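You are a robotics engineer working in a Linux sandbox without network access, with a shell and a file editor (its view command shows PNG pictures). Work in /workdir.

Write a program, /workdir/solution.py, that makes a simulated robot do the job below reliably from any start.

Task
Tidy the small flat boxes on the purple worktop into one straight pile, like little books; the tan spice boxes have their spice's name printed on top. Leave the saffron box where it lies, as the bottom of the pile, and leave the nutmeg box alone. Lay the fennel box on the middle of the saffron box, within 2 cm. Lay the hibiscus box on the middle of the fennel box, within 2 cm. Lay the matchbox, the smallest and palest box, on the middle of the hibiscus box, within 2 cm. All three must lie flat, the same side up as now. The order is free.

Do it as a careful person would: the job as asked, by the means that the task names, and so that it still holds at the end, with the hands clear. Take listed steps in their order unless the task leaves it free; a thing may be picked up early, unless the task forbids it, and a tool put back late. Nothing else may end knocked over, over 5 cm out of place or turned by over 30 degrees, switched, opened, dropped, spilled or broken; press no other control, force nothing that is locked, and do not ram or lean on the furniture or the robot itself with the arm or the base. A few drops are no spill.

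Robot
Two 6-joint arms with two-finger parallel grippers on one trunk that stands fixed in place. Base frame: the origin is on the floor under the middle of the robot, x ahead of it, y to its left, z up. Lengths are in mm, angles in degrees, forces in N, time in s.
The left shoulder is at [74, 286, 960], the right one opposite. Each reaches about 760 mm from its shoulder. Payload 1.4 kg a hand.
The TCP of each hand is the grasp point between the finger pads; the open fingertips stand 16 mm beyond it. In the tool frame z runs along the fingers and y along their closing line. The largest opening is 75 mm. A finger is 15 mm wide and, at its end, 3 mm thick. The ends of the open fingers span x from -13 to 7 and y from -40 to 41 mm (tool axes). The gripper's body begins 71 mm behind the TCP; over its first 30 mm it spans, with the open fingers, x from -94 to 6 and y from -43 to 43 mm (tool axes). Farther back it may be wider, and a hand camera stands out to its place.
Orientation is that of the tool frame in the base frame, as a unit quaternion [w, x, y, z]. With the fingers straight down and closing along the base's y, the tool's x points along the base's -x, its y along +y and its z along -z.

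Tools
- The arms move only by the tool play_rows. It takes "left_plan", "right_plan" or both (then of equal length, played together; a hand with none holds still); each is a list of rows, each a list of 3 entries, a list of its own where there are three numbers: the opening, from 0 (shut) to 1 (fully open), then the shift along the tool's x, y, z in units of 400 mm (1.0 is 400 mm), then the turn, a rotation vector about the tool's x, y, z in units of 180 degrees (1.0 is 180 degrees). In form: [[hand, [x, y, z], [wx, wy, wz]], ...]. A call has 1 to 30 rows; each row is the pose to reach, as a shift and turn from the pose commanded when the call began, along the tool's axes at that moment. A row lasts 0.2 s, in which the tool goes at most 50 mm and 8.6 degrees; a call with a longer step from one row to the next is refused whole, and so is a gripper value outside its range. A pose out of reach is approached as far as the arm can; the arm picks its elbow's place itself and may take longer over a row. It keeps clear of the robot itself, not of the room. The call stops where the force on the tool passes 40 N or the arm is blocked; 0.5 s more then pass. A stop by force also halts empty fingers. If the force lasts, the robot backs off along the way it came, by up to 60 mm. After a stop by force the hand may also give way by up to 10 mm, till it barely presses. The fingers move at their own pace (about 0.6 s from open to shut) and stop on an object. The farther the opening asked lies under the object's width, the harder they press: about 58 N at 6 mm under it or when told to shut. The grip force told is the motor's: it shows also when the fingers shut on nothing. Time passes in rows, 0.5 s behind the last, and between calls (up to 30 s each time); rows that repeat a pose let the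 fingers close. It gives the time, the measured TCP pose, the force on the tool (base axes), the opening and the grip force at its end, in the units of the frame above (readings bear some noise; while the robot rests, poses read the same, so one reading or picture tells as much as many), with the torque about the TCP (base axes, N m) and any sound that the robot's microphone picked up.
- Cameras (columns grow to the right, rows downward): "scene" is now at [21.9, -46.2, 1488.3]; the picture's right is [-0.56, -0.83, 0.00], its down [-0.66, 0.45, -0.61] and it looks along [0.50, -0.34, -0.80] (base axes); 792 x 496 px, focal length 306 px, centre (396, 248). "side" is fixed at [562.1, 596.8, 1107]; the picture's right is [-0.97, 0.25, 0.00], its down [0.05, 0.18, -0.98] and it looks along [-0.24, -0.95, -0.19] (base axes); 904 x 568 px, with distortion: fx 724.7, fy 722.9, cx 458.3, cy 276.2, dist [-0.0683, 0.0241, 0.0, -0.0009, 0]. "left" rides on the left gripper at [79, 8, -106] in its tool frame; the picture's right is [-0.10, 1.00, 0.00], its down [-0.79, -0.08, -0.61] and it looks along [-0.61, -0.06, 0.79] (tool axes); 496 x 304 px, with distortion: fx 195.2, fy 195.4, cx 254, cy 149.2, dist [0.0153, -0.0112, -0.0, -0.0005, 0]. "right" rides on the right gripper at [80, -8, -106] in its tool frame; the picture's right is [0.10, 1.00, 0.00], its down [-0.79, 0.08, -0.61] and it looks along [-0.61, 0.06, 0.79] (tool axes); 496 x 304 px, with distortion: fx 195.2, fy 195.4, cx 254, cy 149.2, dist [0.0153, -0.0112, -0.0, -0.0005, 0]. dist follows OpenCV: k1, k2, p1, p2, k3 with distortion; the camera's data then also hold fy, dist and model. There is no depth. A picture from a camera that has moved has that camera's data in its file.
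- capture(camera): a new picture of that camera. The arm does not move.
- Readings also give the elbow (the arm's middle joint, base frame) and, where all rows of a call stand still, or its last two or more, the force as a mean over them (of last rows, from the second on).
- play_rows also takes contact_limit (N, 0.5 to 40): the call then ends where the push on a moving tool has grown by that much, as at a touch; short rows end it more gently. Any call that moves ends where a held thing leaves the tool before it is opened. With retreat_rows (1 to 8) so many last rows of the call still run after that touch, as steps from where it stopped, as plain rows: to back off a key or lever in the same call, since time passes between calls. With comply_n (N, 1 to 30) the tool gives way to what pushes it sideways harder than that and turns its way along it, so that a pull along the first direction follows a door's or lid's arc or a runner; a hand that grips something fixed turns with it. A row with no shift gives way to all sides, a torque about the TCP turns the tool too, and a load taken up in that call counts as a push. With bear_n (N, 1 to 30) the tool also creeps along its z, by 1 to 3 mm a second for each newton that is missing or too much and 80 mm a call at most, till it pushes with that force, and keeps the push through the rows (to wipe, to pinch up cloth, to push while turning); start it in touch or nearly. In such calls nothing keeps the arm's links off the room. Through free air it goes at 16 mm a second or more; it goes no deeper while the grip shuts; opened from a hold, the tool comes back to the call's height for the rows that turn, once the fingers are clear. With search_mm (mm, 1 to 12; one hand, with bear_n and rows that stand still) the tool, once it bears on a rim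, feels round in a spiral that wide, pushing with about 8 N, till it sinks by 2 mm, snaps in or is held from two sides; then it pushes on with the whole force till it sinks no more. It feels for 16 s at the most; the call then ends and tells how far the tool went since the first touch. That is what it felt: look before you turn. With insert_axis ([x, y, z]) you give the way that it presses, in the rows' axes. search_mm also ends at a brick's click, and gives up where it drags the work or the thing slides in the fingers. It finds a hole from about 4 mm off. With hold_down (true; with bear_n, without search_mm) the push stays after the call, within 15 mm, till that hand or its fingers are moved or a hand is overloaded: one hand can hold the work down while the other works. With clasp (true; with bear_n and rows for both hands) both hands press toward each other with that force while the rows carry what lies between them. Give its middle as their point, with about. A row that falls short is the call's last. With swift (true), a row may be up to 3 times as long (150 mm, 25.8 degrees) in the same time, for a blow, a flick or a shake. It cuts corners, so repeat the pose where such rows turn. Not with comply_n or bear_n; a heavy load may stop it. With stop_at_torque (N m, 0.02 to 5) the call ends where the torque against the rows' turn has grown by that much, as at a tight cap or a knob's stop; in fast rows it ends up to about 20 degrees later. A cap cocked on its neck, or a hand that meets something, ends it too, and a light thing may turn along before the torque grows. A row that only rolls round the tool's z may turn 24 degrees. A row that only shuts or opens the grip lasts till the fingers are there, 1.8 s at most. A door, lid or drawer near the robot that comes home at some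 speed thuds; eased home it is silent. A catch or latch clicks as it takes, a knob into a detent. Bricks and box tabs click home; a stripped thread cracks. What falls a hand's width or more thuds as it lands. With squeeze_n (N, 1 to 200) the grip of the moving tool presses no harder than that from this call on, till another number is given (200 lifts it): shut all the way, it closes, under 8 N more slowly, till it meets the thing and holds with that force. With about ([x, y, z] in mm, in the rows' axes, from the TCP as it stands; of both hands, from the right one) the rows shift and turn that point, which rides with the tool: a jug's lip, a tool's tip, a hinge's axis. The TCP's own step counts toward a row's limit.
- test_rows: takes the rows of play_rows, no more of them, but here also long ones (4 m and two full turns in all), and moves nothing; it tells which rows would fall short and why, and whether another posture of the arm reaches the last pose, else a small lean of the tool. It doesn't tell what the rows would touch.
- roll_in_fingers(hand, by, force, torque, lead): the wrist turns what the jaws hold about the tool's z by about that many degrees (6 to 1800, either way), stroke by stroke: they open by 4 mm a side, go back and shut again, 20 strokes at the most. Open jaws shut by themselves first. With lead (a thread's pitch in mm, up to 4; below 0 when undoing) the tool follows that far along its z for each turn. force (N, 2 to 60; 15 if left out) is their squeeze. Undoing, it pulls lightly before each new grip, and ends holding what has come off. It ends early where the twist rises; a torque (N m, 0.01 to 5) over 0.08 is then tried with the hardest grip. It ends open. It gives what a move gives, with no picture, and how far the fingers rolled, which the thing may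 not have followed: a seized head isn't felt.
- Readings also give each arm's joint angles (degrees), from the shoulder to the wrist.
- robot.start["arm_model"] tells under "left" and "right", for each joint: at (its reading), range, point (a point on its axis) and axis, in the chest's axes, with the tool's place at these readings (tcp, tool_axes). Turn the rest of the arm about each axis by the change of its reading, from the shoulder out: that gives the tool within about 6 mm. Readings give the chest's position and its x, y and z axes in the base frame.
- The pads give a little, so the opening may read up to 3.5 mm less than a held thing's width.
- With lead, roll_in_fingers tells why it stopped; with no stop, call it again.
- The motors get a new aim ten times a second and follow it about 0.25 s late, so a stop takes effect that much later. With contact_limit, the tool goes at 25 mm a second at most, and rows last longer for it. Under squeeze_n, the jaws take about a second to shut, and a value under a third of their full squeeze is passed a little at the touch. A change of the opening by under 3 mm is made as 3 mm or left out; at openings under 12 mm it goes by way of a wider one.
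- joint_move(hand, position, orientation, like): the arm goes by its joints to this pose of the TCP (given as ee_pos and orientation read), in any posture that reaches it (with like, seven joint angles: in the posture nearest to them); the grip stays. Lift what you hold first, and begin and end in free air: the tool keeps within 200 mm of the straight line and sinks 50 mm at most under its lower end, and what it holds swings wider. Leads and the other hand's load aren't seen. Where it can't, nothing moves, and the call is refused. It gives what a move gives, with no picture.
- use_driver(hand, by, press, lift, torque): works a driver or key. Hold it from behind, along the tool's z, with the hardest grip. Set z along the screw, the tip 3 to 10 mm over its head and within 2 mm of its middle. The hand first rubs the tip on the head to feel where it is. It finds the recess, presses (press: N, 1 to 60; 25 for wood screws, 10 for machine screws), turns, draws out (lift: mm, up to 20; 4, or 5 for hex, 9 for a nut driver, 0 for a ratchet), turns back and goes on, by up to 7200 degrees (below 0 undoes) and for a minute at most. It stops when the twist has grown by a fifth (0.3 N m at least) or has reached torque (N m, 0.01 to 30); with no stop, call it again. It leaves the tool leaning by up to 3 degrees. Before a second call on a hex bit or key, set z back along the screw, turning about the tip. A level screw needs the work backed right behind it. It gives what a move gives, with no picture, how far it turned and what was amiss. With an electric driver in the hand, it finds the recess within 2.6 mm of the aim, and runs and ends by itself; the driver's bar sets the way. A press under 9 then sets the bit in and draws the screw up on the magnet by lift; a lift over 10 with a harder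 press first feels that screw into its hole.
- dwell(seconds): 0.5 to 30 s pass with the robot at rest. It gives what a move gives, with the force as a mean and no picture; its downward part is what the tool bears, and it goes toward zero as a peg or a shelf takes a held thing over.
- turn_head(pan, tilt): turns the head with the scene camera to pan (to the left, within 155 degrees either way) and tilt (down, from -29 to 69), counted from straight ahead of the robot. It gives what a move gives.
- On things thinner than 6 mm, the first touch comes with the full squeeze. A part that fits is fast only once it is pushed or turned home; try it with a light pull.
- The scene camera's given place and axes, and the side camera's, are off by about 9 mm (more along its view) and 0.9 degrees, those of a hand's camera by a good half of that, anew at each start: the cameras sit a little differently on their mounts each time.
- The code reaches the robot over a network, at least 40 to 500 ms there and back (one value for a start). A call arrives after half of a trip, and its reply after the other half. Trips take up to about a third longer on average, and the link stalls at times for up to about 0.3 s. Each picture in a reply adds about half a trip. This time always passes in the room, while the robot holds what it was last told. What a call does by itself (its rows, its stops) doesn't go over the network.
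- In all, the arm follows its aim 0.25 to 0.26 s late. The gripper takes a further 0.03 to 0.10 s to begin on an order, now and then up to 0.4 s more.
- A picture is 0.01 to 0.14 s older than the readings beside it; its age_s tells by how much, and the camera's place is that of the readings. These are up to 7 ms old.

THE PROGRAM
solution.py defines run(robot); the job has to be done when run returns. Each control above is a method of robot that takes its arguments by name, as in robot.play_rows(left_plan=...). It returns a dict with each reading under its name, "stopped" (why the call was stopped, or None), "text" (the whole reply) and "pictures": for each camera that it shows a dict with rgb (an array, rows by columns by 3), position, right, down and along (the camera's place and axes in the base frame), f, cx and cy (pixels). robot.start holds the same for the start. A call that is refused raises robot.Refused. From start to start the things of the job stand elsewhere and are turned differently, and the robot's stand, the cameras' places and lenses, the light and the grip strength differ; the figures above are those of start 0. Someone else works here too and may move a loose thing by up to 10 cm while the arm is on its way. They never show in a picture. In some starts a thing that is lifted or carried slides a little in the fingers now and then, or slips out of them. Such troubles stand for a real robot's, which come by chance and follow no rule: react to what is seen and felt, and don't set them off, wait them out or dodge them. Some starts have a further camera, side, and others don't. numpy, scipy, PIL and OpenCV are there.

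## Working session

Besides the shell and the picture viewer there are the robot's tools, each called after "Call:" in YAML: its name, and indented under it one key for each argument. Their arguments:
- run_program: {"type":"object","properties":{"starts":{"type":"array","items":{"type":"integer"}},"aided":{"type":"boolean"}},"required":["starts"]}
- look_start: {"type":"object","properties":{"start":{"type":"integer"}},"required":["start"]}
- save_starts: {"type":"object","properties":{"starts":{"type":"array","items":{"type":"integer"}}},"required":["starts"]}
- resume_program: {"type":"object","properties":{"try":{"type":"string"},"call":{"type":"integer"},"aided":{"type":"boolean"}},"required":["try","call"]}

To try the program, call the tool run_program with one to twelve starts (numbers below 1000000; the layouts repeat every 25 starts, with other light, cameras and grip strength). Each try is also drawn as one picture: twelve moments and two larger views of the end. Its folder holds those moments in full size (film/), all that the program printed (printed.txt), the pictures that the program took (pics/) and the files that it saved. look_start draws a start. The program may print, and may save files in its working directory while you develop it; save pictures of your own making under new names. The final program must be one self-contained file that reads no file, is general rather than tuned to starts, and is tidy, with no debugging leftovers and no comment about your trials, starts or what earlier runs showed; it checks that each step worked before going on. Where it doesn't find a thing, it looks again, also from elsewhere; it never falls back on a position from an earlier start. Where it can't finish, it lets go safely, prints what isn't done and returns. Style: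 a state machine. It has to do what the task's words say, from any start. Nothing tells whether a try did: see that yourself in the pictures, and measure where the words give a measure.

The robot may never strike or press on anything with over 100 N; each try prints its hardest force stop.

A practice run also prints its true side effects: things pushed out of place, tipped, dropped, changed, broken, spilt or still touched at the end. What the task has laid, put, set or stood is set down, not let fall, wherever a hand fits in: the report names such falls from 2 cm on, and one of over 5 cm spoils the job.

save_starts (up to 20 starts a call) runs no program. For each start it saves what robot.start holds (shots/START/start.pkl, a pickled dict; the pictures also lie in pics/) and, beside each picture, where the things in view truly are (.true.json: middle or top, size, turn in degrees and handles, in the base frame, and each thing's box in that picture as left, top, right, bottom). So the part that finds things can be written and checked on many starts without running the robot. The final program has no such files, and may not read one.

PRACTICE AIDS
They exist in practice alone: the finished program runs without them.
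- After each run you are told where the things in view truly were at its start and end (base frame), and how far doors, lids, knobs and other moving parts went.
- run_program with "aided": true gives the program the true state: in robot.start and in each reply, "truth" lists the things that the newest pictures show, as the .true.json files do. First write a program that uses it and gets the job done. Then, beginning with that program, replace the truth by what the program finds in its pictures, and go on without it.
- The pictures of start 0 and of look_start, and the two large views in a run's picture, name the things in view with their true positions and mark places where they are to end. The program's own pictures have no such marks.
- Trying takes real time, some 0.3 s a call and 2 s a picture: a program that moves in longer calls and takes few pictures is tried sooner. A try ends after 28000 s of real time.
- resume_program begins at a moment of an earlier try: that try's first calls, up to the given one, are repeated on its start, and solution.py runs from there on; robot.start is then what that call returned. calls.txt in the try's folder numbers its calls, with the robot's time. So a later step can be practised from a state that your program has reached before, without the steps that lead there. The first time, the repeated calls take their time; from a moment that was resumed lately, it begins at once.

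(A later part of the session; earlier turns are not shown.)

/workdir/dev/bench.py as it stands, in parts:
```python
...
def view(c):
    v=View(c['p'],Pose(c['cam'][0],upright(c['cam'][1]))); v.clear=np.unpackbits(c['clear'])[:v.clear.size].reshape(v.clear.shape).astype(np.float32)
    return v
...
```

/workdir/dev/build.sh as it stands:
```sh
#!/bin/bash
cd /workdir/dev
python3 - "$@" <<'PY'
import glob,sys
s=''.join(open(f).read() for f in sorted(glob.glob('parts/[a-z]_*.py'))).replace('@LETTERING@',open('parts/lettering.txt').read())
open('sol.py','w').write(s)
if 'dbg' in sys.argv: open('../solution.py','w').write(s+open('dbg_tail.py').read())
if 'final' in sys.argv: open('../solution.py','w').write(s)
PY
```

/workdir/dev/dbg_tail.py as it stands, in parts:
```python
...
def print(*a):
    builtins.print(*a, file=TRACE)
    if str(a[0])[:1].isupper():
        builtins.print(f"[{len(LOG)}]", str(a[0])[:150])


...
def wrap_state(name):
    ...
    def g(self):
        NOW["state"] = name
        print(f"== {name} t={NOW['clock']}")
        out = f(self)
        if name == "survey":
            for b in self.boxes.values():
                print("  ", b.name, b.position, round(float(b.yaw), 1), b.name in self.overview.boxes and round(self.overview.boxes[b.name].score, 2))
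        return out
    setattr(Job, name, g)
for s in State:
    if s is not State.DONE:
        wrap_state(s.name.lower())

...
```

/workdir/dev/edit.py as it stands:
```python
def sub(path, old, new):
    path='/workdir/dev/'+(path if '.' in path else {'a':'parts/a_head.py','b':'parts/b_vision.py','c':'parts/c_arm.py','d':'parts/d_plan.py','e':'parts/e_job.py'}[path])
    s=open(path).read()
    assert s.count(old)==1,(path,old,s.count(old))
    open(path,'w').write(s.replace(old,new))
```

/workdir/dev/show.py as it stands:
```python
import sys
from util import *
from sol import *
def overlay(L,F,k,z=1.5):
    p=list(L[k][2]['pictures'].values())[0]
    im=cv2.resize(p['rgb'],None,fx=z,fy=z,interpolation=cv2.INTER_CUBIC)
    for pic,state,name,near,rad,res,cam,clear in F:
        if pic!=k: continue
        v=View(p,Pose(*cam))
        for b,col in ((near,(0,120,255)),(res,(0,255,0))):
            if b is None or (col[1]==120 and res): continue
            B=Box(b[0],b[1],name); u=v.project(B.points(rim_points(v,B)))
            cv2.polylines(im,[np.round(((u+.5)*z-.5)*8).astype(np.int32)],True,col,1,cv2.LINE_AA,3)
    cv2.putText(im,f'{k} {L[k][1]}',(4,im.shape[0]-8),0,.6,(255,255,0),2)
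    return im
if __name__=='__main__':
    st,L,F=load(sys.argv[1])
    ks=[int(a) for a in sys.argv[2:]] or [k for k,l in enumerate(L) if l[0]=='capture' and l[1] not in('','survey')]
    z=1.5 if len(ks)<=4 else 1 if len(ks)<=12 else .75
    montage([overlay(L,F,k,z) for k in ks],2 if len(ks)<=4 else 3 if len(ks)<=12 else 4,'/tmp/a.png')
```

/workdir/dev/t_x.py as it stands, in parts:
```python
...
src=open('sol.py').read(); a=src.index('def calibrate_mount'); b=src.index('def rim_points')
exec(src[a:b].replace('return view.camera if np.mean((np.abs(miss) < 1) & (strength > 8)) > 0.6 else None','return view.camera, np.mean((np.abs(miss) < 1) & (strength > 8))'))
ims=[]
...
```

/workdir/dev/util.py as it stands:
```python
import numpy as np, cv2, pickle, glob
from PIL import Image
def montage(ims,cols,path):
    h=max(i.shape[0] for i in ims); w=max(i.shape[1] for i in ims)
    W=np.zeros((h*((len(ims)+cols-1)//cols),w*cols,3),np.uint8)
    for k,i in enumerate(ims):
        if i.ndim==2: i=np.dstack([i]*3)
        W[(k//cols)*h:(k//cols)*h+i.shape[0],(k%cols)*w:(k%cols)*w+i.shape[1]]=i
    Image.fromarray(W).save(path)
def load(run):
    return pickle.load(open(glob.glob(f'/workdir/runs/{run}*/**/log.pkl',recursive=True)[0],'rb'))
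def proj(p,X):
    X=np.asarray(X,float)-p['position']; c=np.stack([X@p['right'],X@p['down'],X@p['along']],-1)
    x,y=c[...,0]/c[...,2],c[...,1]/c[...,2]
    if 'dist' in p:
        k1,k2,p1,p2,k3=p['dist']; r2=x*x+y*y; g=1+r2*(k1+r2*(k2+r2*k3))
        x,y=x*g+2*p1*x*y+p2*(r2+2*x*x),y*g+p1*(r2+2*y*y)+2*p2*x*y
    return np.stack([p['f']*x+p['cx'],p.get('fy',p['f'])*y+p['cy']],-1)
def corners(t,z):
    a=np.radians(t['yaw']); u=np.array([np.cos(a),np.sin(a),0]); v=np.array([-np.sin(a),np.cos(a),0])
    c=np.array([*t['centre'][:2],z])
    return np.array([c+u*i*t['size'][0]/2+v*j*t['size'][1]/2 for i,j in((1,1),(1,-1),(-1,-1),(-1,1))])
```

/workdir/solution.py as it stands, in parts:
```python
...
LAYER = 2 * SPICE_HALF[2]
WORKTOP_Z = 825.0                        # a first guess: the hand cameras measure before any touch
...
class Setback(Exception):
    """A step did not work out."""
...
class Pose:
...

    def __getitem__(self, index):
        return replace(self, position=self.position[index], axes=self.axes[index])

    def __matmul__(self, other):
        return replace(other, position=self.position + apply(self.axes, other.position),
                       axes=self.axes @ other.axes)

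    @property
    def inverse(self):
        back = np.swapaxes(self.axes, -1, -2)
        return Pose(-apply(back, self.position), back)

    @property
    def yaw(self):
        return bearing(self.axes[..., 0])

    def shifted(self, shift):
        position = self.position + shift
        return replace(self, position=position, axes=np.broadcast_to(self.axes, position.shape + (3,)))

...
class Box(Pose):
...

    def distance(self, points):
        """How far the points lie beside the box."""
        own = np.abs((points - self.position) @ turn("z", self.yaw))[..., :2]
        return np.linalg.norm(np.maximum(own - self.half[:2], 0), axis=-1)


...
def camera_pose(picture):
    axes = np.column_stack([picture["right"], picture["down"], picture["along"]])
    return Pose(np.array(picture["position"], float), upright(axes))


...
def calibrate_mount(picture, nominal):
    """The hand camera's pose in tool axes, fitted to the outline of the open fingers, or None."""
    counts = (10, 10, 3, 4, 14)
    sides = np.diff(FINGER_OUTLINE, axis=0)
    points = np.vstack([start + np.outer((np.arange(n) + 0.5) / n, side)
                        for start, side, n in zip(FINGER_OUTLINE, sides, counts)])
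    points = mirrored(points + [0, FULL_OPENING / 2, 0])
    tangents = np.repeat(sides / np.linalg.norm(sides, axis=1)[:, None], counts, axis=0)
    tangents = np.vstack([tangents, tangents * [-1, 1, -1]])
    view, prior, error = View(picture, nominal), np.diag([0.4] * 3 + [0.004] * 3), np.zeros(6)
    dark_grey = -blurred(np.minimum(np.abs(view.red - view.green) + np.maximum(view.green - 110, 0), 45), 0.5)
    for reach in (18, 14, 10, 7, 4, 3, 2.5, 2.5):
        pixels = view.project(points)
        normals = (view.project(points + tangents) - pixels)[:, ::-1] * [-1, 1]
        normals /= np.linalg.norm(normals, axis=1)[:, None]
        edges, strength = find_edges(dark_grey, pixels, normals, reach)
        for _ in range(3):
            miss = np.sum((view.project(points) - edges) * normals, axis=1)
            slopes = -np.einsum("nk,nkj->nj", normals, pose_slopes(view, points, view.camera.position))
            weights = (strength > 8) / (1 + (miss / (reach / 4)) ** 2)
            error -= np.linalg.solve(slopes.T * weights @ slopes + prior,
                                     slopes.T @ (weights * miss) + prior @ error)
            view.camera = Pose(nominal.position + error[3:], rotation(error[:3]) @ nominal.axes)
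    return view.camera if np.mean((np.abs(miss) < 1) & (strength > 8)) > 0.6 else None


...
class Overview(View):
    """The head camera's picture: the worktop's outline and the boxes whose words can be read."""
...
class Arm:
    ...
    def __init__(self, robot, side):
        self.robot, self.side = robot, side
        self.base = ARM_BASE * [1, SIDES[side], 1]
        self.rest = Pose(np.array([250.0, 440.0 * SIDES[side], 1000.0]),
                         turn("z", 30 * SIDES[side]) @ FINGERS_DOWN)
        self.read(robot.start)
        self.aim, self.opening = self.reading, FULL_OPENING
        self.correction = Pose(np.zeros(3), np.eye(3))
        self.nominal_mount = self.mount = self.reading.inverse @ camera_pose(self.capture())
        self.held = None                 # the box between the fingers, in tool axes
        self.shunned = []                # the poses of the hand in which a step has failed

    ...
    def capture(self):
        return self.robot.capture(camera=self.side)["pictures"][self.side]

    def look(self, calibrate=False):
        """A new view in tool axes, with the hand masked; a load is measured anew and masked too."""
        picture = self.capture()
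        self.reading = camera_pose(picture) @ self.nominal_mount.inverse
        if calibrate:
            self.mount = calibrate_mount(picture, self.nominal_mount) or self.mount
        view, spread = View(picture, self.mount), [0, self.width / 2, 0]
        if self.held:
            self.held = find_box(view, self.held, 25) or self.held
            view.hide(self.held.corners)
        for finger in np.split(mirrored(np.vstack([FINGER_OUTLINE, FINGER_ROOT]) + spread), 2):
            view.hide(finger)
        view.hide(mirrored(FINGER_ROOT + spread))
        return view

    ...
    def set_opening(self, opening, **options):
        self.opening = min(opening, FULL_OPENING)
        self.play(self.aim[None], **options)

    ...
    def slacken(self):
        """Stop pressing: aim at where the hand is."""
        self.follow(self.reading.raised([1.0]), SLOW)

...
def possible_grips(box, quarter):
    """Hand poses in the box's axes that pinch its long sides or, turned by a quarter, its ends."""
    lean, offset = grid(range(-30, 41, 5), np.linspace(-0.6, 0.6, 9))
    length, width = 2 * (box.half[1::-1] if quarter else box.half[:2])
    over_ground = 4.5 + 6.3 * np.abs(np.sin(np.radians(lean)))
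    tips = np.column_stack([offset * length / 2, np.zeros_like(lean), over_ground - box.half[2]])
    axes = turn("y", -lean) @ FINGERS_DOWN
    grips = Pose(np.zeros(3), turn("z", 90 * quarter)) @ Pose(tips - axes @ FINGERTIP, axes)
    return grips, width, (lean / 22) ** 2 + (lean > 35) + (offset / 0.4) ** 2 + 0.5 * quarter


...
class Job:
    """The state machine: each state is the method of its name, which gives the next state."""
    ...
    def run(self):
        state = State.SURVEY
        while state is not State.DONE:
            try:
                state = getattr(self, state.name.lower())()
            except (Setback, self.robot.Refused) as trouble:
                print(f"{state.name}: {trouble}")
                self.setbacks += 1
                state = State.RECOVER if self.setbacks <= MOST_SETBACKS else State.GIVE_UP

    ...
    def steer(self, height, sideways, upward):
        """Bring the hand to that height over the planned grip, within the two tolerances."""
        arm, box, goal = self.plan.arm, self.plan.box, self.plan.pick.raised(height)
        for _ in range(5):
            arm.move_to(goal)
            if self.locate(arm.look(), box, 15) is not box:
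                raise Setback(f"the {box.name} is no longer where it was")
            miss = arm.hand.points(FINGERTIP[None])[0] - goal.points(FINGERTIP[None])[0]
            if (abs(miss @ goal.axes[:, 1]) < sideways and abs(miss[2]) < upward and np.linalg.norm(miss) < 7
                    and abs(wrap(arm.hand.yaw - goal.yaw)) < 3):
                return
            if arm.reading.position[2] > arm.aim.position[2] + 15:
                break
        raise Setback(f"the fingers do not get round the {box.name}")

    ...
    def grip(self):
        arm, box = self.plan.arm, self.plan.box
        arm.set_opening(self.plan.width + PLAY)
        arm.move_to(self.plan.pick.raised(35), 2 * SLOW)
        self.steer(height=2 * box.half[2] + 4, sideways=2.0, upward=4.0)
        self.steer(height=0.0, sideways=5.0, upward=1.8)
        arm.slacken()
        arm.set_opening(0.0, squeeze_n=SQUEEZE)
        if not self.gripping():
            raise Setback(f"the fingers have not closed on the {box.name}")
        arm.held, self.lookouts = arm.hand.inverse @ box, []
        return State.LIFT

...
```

View /tmp/a.png

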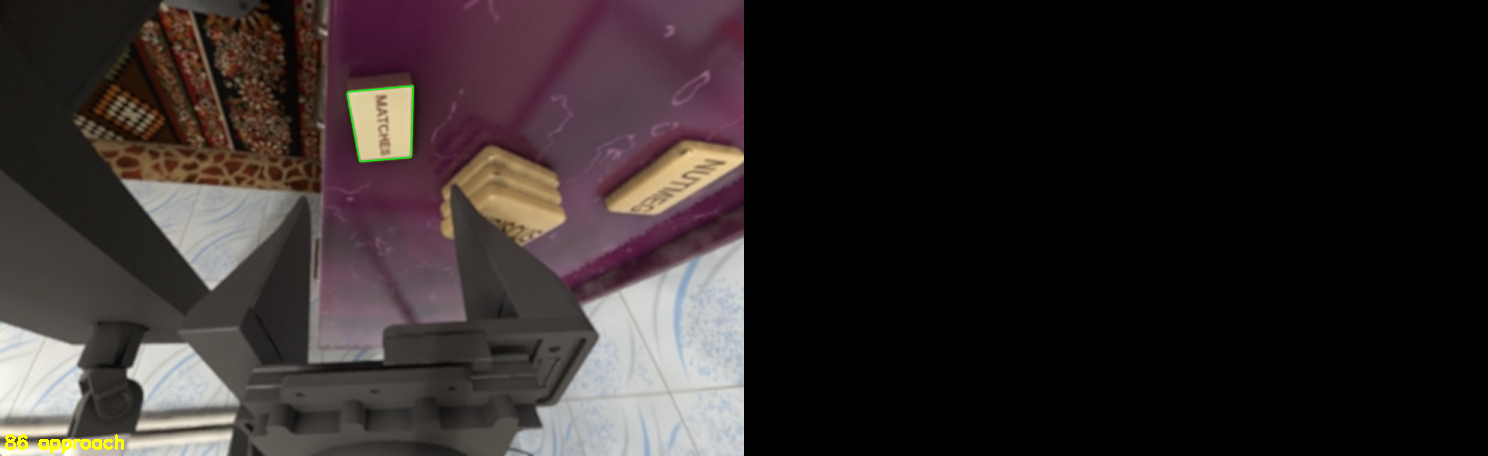

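```bash
cd /workdir/dev; python3 - <<'E'
from edit import sub
sub('b','''    """The hand camera's pose in tool axes, fitted to the outline of the open fingers, or None."""''','''    """The hand camera's pose in tool axes, fitted to the open fingers, and what share of their outline fits."""''')
sub('b','return view.camera if np.mean((np.abs(miss) < 1) & (strength > 8)) > 0.6 else None','return view.camera, np.mean((np.abs(miss) < 1) & (strength > 8))')
sub('c','''        self.nominal_mount = self.mount = self.reading.inverse @ camera_pose(self.capture())
''','''        picture = self.capture()
        self.nominal_mount = self.reading.inverse @ camera_pose(picture)
        self.mount, self.mount_fit = calibrate_mount(picture, self.nominal_mount)
''')
sub('c','''            self.mount = calibrate_mount(picture, self.nominal_mount) or self.mount
''','''            mount, fit = calibrate_mount(picture, self.nominal_mount)
            if fit >= self.mount_fit:
                self.mount, self.mount_fit = mount, fit
''')
sub('d','''    """Hand poses in the box's axes that pinch its long sides or, turned by a quarter, its ends."""''','''    """Hand poses in the box's axes that pinch its long sides or, turned by a quarter, its ends.

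    On a pile the fingertips stay higher, so as not to catch the box below.
    """''')
sub('d','over_ground = 4.5 +','over_ground = (5.5 if box.is_raised else 3.5) +')
sub('a','''    def distance(self, points):''','''    @property
    def is_raised(self):
        return self.position[2] > WORKTOP_Z + LAYER

    def distance(self, points):''')
sub('e','''        arm.slacken()
        arm.set_opening(0.0''','''        if box.is_raised:
            arm.slacken()                # or the hand may sink as the fingers shut
        arm.set_opening(0.0''')
sub('e','abs(miss[2]) < upward and','-3.5 < miss[2] < upward and')
sub('e','except (Setback, self.robot.Refused) as trouble:\n                print(f"{state.name}','except Exception as trouble:             # whatever it is, a load has to be put down safely\n                print(f"{state.name}')
sub('dbg_tail.py','''        out = f(self)
''','''        try:
            out = f(self)
        except Setback:
            raise
        except Exception:
            builtins.print("BUG", traceback.format_exc()[-500:])
            print(traceback.format_exc())
            raise
''')
E
cat > force.py <<'E'

# ---- forced paths
FORCED = set()
_lr = Job.lies_right
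def lies_right(self, name):
    ok = _lr(self, name)
    if ("lay", name) not in FORCED and name in RELAY:
        FORCED.add(("lay", name)); return False
    return ok
Job.lies_right = lies_right
_oi = Overview.__init__
def oinit(self, picture):
    _oi(self, picture)
    for n in list(HIDE):
        if ("found", n) not in FORCED: self.boxes.pop(n, None)
Overview.__init__ = oinit
_rel = Job.release
def release(self):
    FORCED.add(("found", self.plan.box.name))
    if self.plan.support: FORCED.add(("found", self.plan.support.name))
    return _rel(self)
Job.release = release
_sd = Job.set_down
def set_down(self):
    n = self.plan.box.name
    if n in BACK and ("back", n) not in FORCED:
        FORCED.add(("back", n)); raise Setback("forced")
    return _sd(self)
Job.set_down = set_down
E
./build.sh dbg; cat force.py >> ../solution.py; echo 'RELAY=("fennel box","hibiscus box","matchbox"); HIDE=(); BACK=("hibiscus box",)' >> ../solution.py
```

```text
(no output)
```

Call:
run_program:
  starts: [25,27,37,38]
  aided: true

```text
start 25: the program ran to its end; ended at 624 s after 383 calls; force stops 0; side effects: none; picture: runs/013_start25/film.png
truly, at the start (base frame, mm): fennel box middle [606.0, -332.0, 833.0], turned -90.0 degrees; saffron box middle [576.0, -67.0, 833.0], turned -2.0 degrees; hibiscus box middle [463.0, -3.0, 833.0], turned -90.0 degrees; matchbox middle [448.0, -164.0, 832.0], turned -15.0 degrees
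truly, at the end (base frame, mm): fennel box middle [580.0, -70.0, 849.0], turned -2.0 degrees; saffron box middle [578.0, -68.0, 833.0], turned -2.0 degrees; hibiscus box middle [581.0, -72.0, 865.0], turned 178.0 degrees; matchbox middle [583.0, -70.0, 880.0], turned -6.0 degrees; oven knob middle [372.0, 718.0, 734.0], turned to 0.0 degrees (shut 0.0, open 210.0)
truly, parts that move: oven knob turns from 0 (shut) to 210 (open) degrees: 0 at the start, 0 to 0 on the way, 0 at the end; middle corner cupboard door turns from 0 (shut) to 100 (open) degrees: 0 at the start, 0 to 0 on the way, 0 at the end; cooker gas valve turns from 0 (shut) to 90 (open) degrees: 0 at the start, 0 to 0 on the way, 0 at the end
[26] LIFT: the right arm was stopped: stopped in row 3 (right hand): the held thing left the tool; the commanded pose is now the measured one
[68] The fennel box lies 0 mm from the middle of the saffron box.
[68] The fennel box is laid anew.
[137] The fennel box lies 3 mm from the middle of the saffron box.
[154] SET_DOWN: forced
[171] The fennel box lies 3 mm from the middle of the saffron box.
[202] The hibiscus box lies 7 mm from the middle of the fennel box.
[202] The hibiscus box is laid anew.
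[235] The fennel box lies 3 mm from the middle of the saffron box.
[249] GRIP: the fingers do not get round the hibiscus box
[255] The fennel box lies 3 mm from the middle of the saffron box.
[288] The hibiscus box lies 6 mm from the middle of the fennel box.
[316] The matchbox lies 2 mm from the middle of the hibiscus box.
[316] The matchbox is laid anew.
[348] The hibiscus box lies 6 mm from the middle of the fennel box.
[383] The matchbox lies 4 mm from the middle of the hibiscus box.
[383] The pile is done.
calls 383 clock 622.9 setbacks 3 detours 3

start 27: the program ran to its end; ended at 487 s after 306 calls; force stops 0; side effects: none; picture: runs/013_start27/film.png
truly, at the start (base frame, mm): fennel box middle [359.0, 89.0, 833.0], turned -90.0 degrees; saffron box middle [537.0, 122.0, 833.0], turned -35.0 degrees; hibiscus box middle [424.0, 402.0, 833.0], turned -90.0 degrees; matchbox middle [439.0, 260.0, 832.0], turned 158.0 degrees; nutmeg box middle [590.0, 222.0, 833.0], turned -90.0 degrees
truly, at the end (base frame, mm): fennel box middle [536.0, 118.0, 849.0], turned -36.0 degrees; saffron box middle [539.0, 122.0, 833.0], turned -36.0 degrees; hibiscus box middle [534.0, 114.0, 865.0], turned 145.0 degrees; matchbox middle [533.0, 110.0, 880.0], turned 144.0 degrees; nutmeg box middle [590.0, 222.0, 833.0], turned -90.0 degrees; cooker gas valve middle [831.0, 227.0, 1047.0], turned to 0.0 degrees (shut 0.0, open 90.0)
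truly, parts that move: oven knob turns from 0 (shut) to 210 (open) degrees: 0 at the start, 0 to 0 on the way, 0 at the end; middle corner cupboard door turns from 0 (shut) to 100 (open) degrees: 0 at the start, 0 to 0 on the way, 0 at the end; cooker gas valve turns from 0 (shut) to 90 (open) degrees: 0 at the start, 0 to 0 on the way, 0 at the end; left corner cupboard door turns from 0 (shut) to 100 (open) degrees: 0 at the start, 0 to 0 on the way, 0 at the end
[34] The fennel box lies 7 mm from the middle of the saffron box.
[34] The fennel box is laid anew.
[93] The fennel box lies 9 mm from the middle of the saffron box.
[108] SET_DOWN: forced
[126] The fennel box lies 7 mm from the middle of the saffron box.
[161] The hibiscus box lies 8 mm from the middle of the fennel box.
[161] The hibiscus box is laid anew.
[190] The fennel box lies 9 mm from the middle of the saffron box.
[220] The hibiscus box lies 3 mm from the middle of the fennel box.
[226] GRIP: the matchbox is no longer where it was
[233] The hibiscus box lies 3 mm from the middle of the fennel box.
[263] The matchbox lies 5 mm from the middle of the hibiscus box.
[263] The matchbox is laid anew.
[270] GRIP: the matchbox is no longer where it was
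[285] The matchbox lies 17 mm from the middle of the hibiscus box.
[285] The matchbox is laid anew.
[291] GRIP: the matchbox is no longer where it was
[306] The matchbox lies 9 mm from the middle of the hibiscus box.
[306] The pile is done.
calls 306 clock 486.7 setbacks 4 detours 2

start 37: the program ran to its end; ended at 1016 s after 629 calls; force stops 0; side effects: none; picture: runs/013_start37/film.png
truly, at the start (base frame, mm): fennel box middle [461.0, -193.0, 833.0], turned -90.0 degrees; saffron box middle [610.0, -289.0, 833.0], turned -117.0 degrees; hibiscus box middle [516.0, 27.0, 833.0], turned -90.0 degrees; matchbox middle [404.0, -90.0, 832.0], turned 66.0 degrees; nutmeg box middle [640.0, -183.0, 833.0], turned -90.0 degrees
truly, at the end (base frame, mm): fennel box middle [613.0, -287.0, 849.0], turned -117.0 degrees; saffron box middle [611.0, -288.0, 833.0], turned -117.0 degrees; hibiscus box middle [612.0, -288.0, 865.0], turned -119.0 degrees; matchbox middle [519.0, -240.0, 843.0], turned 3.0 degrees
truly, parts that move: oven knob turns from 0 (shut) to 210 (open) degrees: 0 at the start, 0 to 0 on the way, 0 at the end; middle corner cupboard door turns from 0 (shut) to 100 (open) degrees: 0 at the start, 0 to 0 on the way, 0 at the end; cooker gas valve turns from 0 (shut) to 90 (open) degrees: 0 at the start, 0 to 0 on the way, 0 at the end; front right burner knob turns from 0 (shut) to 160 (open) degrees: 0 at the start, 0 to 0 on the way, 0 at the end
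[19] CARRY: the right arm was stopped: stopped in row 8 (right hand): the held thing left the tool; the commanded pose is now the measured one
[55] The fennel box lies 2 mm from the middle of the saffron box.
[55] The fennel box is laid anew.
[119] The fennel box lies 0 mm from the middle of the saffron box.
[138] SET_DOWN: forced
[154] The fennel box lies 0 mm from the middle of the saffron box.
[187] The hibiscus box lies 2 mm from the middle of the fennel box.
[187] The hibiscus box is laid anew.
[222] The fennel box lies 0 mm from the middle of the saffron box.
[252] The hibiscus box lies 2 mm from the middle of the fennel box.
[283] The matchbox lies 4 mm from the middle of the hibiscus box.
[283] The matchbox is laid anew.
[314] The hibiscus box lies 3 mm from the middle of the fennel box.
[331] CARRY: the right arm was stopped: stopped in row 6 (right hand): the held thing left the tool; the commanded pose is now the measured one
[363] SEARCH: the matchbox is not to be seen
[392] SEARCH: the matchbox is not to be seen
[421] SEARCH: the matchbox is not to be seen
[450] SEARCH: the matchbox is not to be seen
[479] SEARCH: the matchbox is not to be seen
[508] SEARCH: the matchbox is not to be seen
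[537] SEARCH: the matchbox is not to be seen
[566] SEARCH: the matchbox is not to be seen
[595] SEARCH: the matchbox is not to be seen
[624] SEARCH: the matchbox is not to be seen
[629] Not done: the matchbox is not known to lie on the hibiscus box.
calls 629 clock 1016.1 setbacks 13 detours 3

start 38: the program ran to its end; ended at 485 s after 318 calls; force stops 0; side effects: none; picture: runs/013_start38/film.png
truly, at the start (base frame, mm): fennel box middle [411.0, -46.0, 833.0], turned -90.0 degrees; saffron box middle [541.0, 180.0, 833.0], turned -34.0 degrees; hibiscus box middle [544.0, 409.0, 833.0], turned -90.0 degrees; matchbox middle [476.0, 277.0, 832.0], turned -91.0 degrees; nutmeg box middle [640.0, 205.0, 833.0], turned -90.0 degrees
truly, at the end (base frame, mm): fennel box middle [545.0, 179.0, 849.0], turned -34.0 degrees; saffron box middle [543.0, 180.0, 833.0], turned -34.0 degrees; hibiscus box middle [543.0, 182.0, 865.0], turned 146.0 degrees; matchbox middle [542.0, 181.0, 880.0], turned 148.0 degrees; oven knob middle [322.0, 718.0, 734.0], turned to 0.0 degrees (shut 0.0, open 210.0)
truly, parts that move: oven knob turns from 0 (shut) to 210 (open) degrees: 0 at the start, 0 to 0 on the way, 0 at the end; middle corner cupboard door turns from 0 (shut) to 100 (open) degrees: 0 at the start, 0 to 0 on the way, 0 at the end; cooker gas valve turns from 0 (shut) to 90 (open) degrees: 0 at the start, 0 to 0 on the way, 0 at the end; left corner cupboard door turns from 0 (shut) to 100 (open) degrees: 0 at the start, 0 to 0 on the way, 0 at the end
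[38] The fennel box lies 2 mm from the middle of the saffron box.
[38] The fennel box is laid anew.
[108] The fennel box lies 7 mm from the middle of the saffron box.
[122] SET_DOWN: forced
[139] The fennel box lies 7 mm from the middle of the saffron box.
[169] The hibiscus box lies 6 mm from the middle of the fennel box.
[169] The hibiscus box is laid anew.
[197] The fennel box lies 5 mm from the middle of the saffron box.
[226] The hibiscus box lies 3 mm from the middle of the fennel box.
[255] The matchbox lies 2 mm from the middle of the hibiscus box.
[255] The matchbox is laid anew.
[288] The hibiscus box lies 6 mm from the middle of the fennel box.
[318] The matchbox lies 6 mm from the middle of the hibiscus box.
[318] The pile is done.
calls 318 clock 484.5 setbacks 1 detours 3
```

```bash
cd /workdir; grep -B12 -A14 "^CARRY" runs/013_start37/trace.txt | grep -v "corr\|^   [a-z]" | cut -c1-190 | sed 's/stopped in row.*/STOP/' | head -60; grep -B7 "^GRIP" runs/013_start27/trace.txt | cut -c1-190;  grep -A1 "overhang" runs/013_start27/trace.txt | tail -9 | cut -c1-190
```

```text
      find fenn pic 11 score 0.99 rim 1.00 in tool [-7.3 -1.4 36.9] vs expected [ 2.8  0.5 -0.8] yaw -0.2 tilt 0.1
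     13 t21 r n 5 hand [ 470.6 -202.9  846.3] [-90.8 -30.2  -0. ] lag [1.5 0.  4.8] [-0.5 -0.5  0.1] m [74.8 61.5] w 75.1 F [-0.7, 0.7, 1.5] 
      find fenn pic 13 score 0.99 rim 1.00 in tool [ 5.5  0.4 18.2] vs expected [ 0.6  0.2 -0.1] yaw 0.0 tilt 0.4
     15 t23 r n 1 hand [ 470.2 -202.2  845.4] [-90.8 -30.1  -0. ] lag [1.3 0.  3.8] [-0.3 -0.3  0.1] m [81.1 62. ] w 58.9 F [0.0, -0.3, 1.7] 
== lift t=23.1
     16 t24 r n 3 hand [ 465.3 -202.   863.3] [-90.9 -30.3  -1.6] lag [-3.6  0.2 -8.3] [-0.   1.3  0.1] m [70.1 62. ] w 58.9 F [0.3, 0.3, -1.8] 
     17 t25 r n 3 hand [ 471.1 -201.9  875.7] [-90.7 -30.2   0.1] lag [-2.7  0.5 -8. ] [0.  1.2 0.1] m [68.8 61.9] w 58.9 F [1.8, 0.6, -1.9] 
      find fenn pic 17 score 0.98 rim 0.72 in tool [ 6.   0.  17.5] vs expected [-1.4 -0.8  0.3] yaw -0.2 tilt 0.2
== carry t=25.4
     19 t28 r n 8 hand [ 519.2 -298.4  886.3] [-117.   -30.7    0.3] lag [0. 0. 0.] [0. 0. 0.] m [67.1 27.3] w 43.5 F [-4.1, 2.6, -1.0] STOP
CARRY: the right arm was stopped: STOP
== recover t=28.5
     20 t29 r n 1 hand [ 519.1 -298.6  886.6] [-117.1  -30.7    0.3] lag [-0.1 -0.2  0.3] [-0.   0.  -0.1] m [83.1 27.8] w 29.2 F [0.6, 0.6, -0.8] 
     21 t30 r n 1 hand [ 518.9 -298.3  886.4] [-117.   -30.7    0.3] lag [-0.3  0.1  0.1] [0. 0. 0.] m [83.1 27.8] w 41.3 F [-0.1, 0.5, -0.3] 
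     22 t32 r n 5 hand [ 517.5 -297.8  927. ] [-117.   -30.5   -0.8] lag [-1.7  0.6 -7.9] [ 0.3  1.  -0. ] m [63.9 27.8] w 41.3 F [2.0, -0.8, -2.2] 
     23 t33 r n 2 hand [ 519.3 -298.5  934.9] [-117.   -30.7    0.2] lag [-1.3  0.4 -8. ] [0.4 1.1 0. ] m [63.5 27.9] w 41.3 F [0.6, 0.1, -1.8] 
     24 t34 r n 1 hand [ 519.6 -298.2  936.9] [-117.1  -30.8    0.6] lag [-1.   0.7 -6. ] [ 0.3  0.7 -0.1] m [63.5 27.9] w 75.1 F [0.9, -0.3, -1.9] 
== survey t=33.8
     25 t38 r n19 hand [ 252.4 -440.2 1005.7] [-30.3   0.5   0.3] lag [ 1.4  0.5 -0.3] [ 0.3  0.2 -0.4] m [ 4.1 30. ] w 75.1 F [3.2, -1.4, 2.0] 
== choose t=39.2
--
      find matc pic 323 score 0.92 rim 1.00 in tool [-2.  -2.  18.9] vs expected [ 0.4 -0.7 -0.1] yaw 0.1 tilt 0.3
    325 t441 r n 1 hand [ 518.4 -221.7  843.8] [-84.7  29.9  -0. ] lag [2.4 2.3 2.9] [ 0.6 -0.4  0. ] m [38.9 29.8] w 68.0 F [9.8, 3.1, 1.4] 
      find matc pic 325 score 0.91 rim 1.00 in tool [-3.4 -0.2 15.2] vs expected [0.1 0.8 0.7] yaw -0.6 tilt 0.3
    327 t443 r n 1 hand [ 517.6 -224.1  842.8] [-84.2  30.    0.2] lag [1.8 0.7 2.6] [ 0.5 -0.4 -0.1] m [38.9 29.8] w 53.2 F [1.5, 0.8, 0.7] 
== lift t=442.9
    328 t444 r n 3 hand [ 513.1 -225.3  860.9] [-84.   30.3  -1.4] lag [-2.7 -0.5 -9.3] [0.1 1.2 0.1] m [27.3 29.8] w 53.2 F [-1.1, 0.2, -3.6] 
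    329 t445 r n 3 hand [ 520.3 -222.5  876. ] [-84.1  30.    0.9] lag [ 0.   1.1 -6.1] [0.2 0.4 0.1] m [26.1 29.4] w 53.2 F [10.1, 3.6, 0.2] 
      find matc pic 329 score 0.85 rim 1.00 in tool [-3.8 -0.3 15.7] vs expected [-1.1  0.2 -1. ] yaw 0.4 tilt 0.4
== carry t=445.3
    331 t448 r n14 hand [ 540.6 -247.7  914.9] [-72.3  30.2   0.8] lag [0. 0. 0.] [0. 0. 0.] m [11.2 29.4] w 17.6 F [6.2, 2.0, 1.8] STOP
CARRY: the right arm was stopped: STOP
== recover t=448.5
    332 t449 r n 1 hand [ 540.6 -247.9  914.9] [-72.5  30.1   0.7] lag [ 0.  -0.2  0. ] [ 0.   0.1 -0.1] m [29.9 64.7] w 0.0 F [5.9, 1.0, 1.7] 
    333 t450 r n 2 hand [ 539.9 -247.6  935.3] [-72.4  30.2   1. ] lag [-0.7  0.1  0.3] [ 0.  -0.2 -0. ] m [20.1 64.7] w 0.0 F [-4.7, -1.6, -3.3] 
    334 t452 r n 1 hand [ 539.9 -248.   937.2] [-72.4  30.1   0.8] lag [-0.7 -0.3  2.2] [ 0.  -0.  -0.1] m [20.1 64.7] w 75.1 F [-6.9, -1.5, -2.8] 
== survey t=451.6
    335 t455 r n15 hand [ 253.3 -440.4  997.6] [-30.5   0.   -0.4] lag [ 2.6 -0.7 -0.2] [-0.3  0.2 -0.5] m [18.9 66.6] w 75.1 F [5.1, -2.6, 2.8] 
== choose t=464.2
== search t=464.2
    344 t469 r n14 hand [ 501.8 -239.1  958. ] [8.5 5.4 0.7] lag [-0.3 -2.4  2.8] [ 0.3 -0.1 -0.2] m [  4.  229.1] w 75.1 F [3.1, -0.1, 1.2] 
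  PLAN matchbox left cost 3.7 w 53.0 pick [439.1 258.1 845.7] [ 69.6 -20.    0. ] in box [ 0.  -5.5 13.7] [-90. -20.   0.] -> hibiscus box [535.8 109.1 880. ] 146
== grip t=340.0
    223 t344 l n 1 hand [423.8 244.8 918.8] [ 69.6 -12.3  -3. ] lag [1.1 1.6 3.8] [ 0.3 -0.6 -0.2] m [ 50.6 105.6] w 68.0 F [0.1, -0.2, 1.2] 
      TRUTH matchbox [439.0, 260.0, 832.0] -> [463.0, 304.0, 832.0] yaw 156.0 tilt 0
    224 t346 l n 5 hand [437.9 257.2 878. ] [ 69.8 -19.8   0.3] lag [-0.   0.7  1.1] [ 0.6 -0.5 -0. ] m [ 45.5 106.5] w 68.0 F [-5.8, -2.4, -0.3] 
    225 t347 l n 3 hand [440.1 258.6 866.9] [ 69.9 -20.1  -0.2] lag [1.  1.2 4.3] [ 0.5 -0.6  0.2] m [ 46.8 115.3] w 68.0 F [0.5, -0.2, 1.1] 
      find matc pic 225 NONE r=15
GRIP: the matchbox is no longer where it was
--
      corr [-1.9  2.5 -6.7] [ 5.9 -1.1  1.6] hand [529.   89.3 962.7] [-126.2  -20.3    6.7] mount [ 4.5 -2.8 -3. ]
  PLAN matchbox left cost 7.9 w 53.0 pick [531.2  98.5 895.7] [-130.4  -25.     0. ] in box [ 0.7  6.7 15.7] [ 84. -25.   0.] -> SPOT [430. 180. 832.] 0
== grip t=415.9
    267 t420 l n 1 hand [528.5  89.5 958.7] [-126.5  -20.2    6. ] lag [ 8.4 -5.5  0.5] [-2.  -2.4  0.1] m [ 9.4 48.3] w 68.0 F [-10.6, 8.0, -6.0] 
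    268 t421 l n 3 hand [524.9 102.  935.3] [-129.9  -24.6   -1.6] lag [ 2.2 -2.   5.1] [-1.2 -0.9  0.4] m [11.2 39.5] w 68.0 F [0.6, 0.0, 1.3] 
    269 t423 l n 5 hand [527.  101.1 902. ] [-130.6  -24.6   -2.5] lag [-2.   0.6 -6.6] [ 0.2  1.2 -0. ] m [17.9 38.7] w 68.0 F [4.4, -3.4, 0.9] 
      find matc pic 269 NONE r=15
GRIP: the matchbox is no longer where it was
--
      find matc pic 286 score 0.94 rim 1.00 in tool [44.1  8.4 85.3] vs expected [ 50.5   6.9 -33.6] yaw 1.2 tilt 5.6
  PLAN matchbox left cost 16.2 w 36.0 pick [482.5 132.1 862.9] [-27.3  32.    4.7] in box [25.   1.  15.2] [-174.   35.    0.] -> SPOT [430. 180. 832.] 0
== grip t=453.8
    288 t459 l n 1 hand [505.9 113.3 950.3] [-33.3  26.7  -2.1] lag [-1.1 -0.7 -7. ] [ 0.5  0.8 -0. ] m [ 63.1 214.1] w 51.2 F [4.6, -1.2, 0.7] 
    289 t461 l n 6 hand [484.  133.3 900.2] [-27.6  32.    4.3] lag [ 0.4  0.5 -4.7] [ 0.1  1.  -0.4] m [ 68.4 214.7] w 51.2 F [8.3, -1.2, -0.6] 
    290 t463 l n 4 hand [483.7 132.4 888.8] [-27.4  33.2   4.9] lag [1.7 0.8 3.2] [-0.2 -0.2 -0.4] m [131.5 222.9] w 51.2 F [0.9, -0.2, 1.6] 
      find matc pic 290 NONE r=15
GRIP: the matchbox is no longer where it was
--
  overhang 3.4 offset [ 0.  -4.9] true [-1. -4.] support moved [-0.4 -0.5]
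The matchbox lies 5 mm from the middle of the hibiscus box.
--
  overhang 2.5 offset [ 12.8 -11.4] true [-1. -4.] support moved [1.1 0.8]
The matchbox lies 17 mm from the middle of the hibiscus box.
--
  overhang 5.0 offset [ 6.3 -6.9] true [-1. -4.] support moved [0.3 0.9]
The matchbox lies 9 mm from the middle of the hibiscus box.
```

```bash
cd /workdir; grep -B22 "^GRIP" runs/013_start25/trace.txt | cut -c1-190; cd dev; python3 show.py 013_start27 221 225 264 269 286 290
```

```text
    236 t390 r n18 hand [ 544.9 -173.9  912.3] [-0.1 30.9  0.5] lag [ 3.  -0.6  8.1] [ 0.3 -0.9  0.4] m [ 19.9 206. ] w 74.9 F [0.4, -1.1, 1.7] 
      find hibi pic 236 score 0.98 rim 1.00 in tool [37.6 -5.6 71.5] vs expected [ 3.1  4.8 -1.4] yaw 0.4 tilt 1.4
      corr [-15.1  10.9  -3.5] [0.8 2.  1.6] hand [ 545.8 -169.2  913.5] [-0.6 32.3  0.5] mount [-0.1  4.  -3.5]
  PLAN hibiscus box right cost 6.1 w 60.0 pick [ 544.1 -174.2  845.5] [-0.4 30.   0. ] in box [ 8.   0.  12.5] [180.  30.   0.] -> fennel box [559.9 -55.9 865. ] -2
== grip t=390.0
    238 t392 r n 1 hand [ 545.9 -169.   913.3] [-0.5 32.3  0.4] lag [ 2.8 -0.6  7.8] [ 0.3 -0.9  0.4] m [ 78.5 206. ] w 74.9 F [0.4, -1.2, 1.6] 
    239 t394 r n 4 hand [ 543.3 -171.8  882. ] [-0.6 30.3 -0.2] lag [2.  1.8 9.3] [ 0.2 -1.1  0.1] m [ 79.4 206.1] w 74.9 F [-1.3, 0.0, 2.0] 
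    240 t396 r n 4 hand [ 544.1 -173.3  863.7] [-0.7 29.9 -0.2] lag [1.9 2.7 7.4] [ 0.  -1.1 -0.2] m [ 84.3 207.1] w 74.9 F [-1.3, 0.5, 1.8] 
      find hibi pic 240 score 0.94 rim 0.99 in tool [ 7.7 -2.9 31.4] vs expected [-0.6  2.2 -0.9] yaw -0.2 tilt 0.2
      corr [-15.8  13.   -2.6] [0.9 2.  1.8] hand [ 543.1 -171.3  864. ] [-0.6 30.   0. ] mount [-0.1  4.  -3.5]
    242 t398 r n 1 hand [ 543.1 -174.5  861.8] [-0.2 29.5  0. ] lag [0.6 2.3 3.2] [ 0.1 -0.6 -0.1] m [ 87.3 208.9] w 74.9 F [-4.3, -1.2, -0.4] 
      find hibi pic 242 score 0.94 rim 0.99 in tool [ 5.9  0.3 29.2] vs expected [ 0.1 -0.1  0.3] yaw 0.1 tilt 0.2
      corr [-15.7  13.   -3. ] [0.7 1.9 1.8] hand [ 542.8 -174.4  861.3] [-0.4 29.6 -0.2] mount [-0.1  4.  -3.5]
    244 t399 r n 1 hand [ 543.3 -174.6  861.8] [-0.3 29.7 -0.2] lag [-0.6  2.  -0.7] [-0.2 -0.3 -0. ] m [ 86.7 208.8] w 74.9 F [-5.7, -1.1, -1.5] 
      find hibi pic 244 score 0.95 rim 0.99 in tool [ 6.   0.4 29.1] vs expected [-0.   0.1  0.3] yaw -0.0 tilt 0.1
      corr [-15.8  13.   -3.2] [0.8 1.9 1.8] hand [ 542.9 -174.5  861.3] [-0.4 29.6 -0.2] mount [-0.1  4.  -3.5]
    246 t401 r n 1 hand [ 544.5 -174.8  862.4] [-0.3 29.8  0.1] lag [-0.4  1.4 -4.1] [-0.2  0.  -0.1] m [ 86.1 208.8] w 74.9 F [0.6, 1.1, -1.5] 
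      find hibi pic 246 score 0.94 rim 0.99 in tool [ 7.2  0.3 29.3] vs expected [-0.2  0.2  0.3] yaw 0.0 tilt 0.1
      corr [-15.9  13.2  -3.5] [0.9 2.  1.8] hand [ 543.9 -174.5  862. ] [-0.4 29.7  0.1] mount [-0.1  4.  -3.5]
    248 t403 r n 1 hand [ 543.4 -174.8  862.5] [-0.3 29.6  0.1] lag [-1.7  0.9 -7.2] [-0.1  0.4 -0.1] m [ 85.7 208.8] w 74.9 F [-0.1, 0.2, -3.0] 
      find hibi pic 248 score 0.95 rim 0.99 in tool [ 6.3  0.6 29.6] vs expected [-0.1  0.1  0.2] yaw -0.0 tilt 0.0
      corr [-16.   13.3  -3.8] [0.8 2.  1.8] hand [ 543.  -174.8  861.9] [-0.4 29.5 -0. ] mount [-0.1  4.  -3.5]
GRIP: the fingers do not get round the hibiscus boxTraceback (most recent call last):
  File "/workdir/dev/show.py", line 20, in <module>
    montage([overlay(L,F,k,z) for k in ks],2 if len(ks)<=4 else 3 if len(ks)<=12 else 4,'/tmp/a.png')
             ~~~~~~~^^^^^^^^^
  File "/workdir/dev/show.py", line 5, in overlay
    p=list(L[k][2]['pictures'].values())[0]
      ~~~~~~~~~~~~~~~~~~~~~~~~~~~~~~~~~~^^^
IndexError: list index out of range
```

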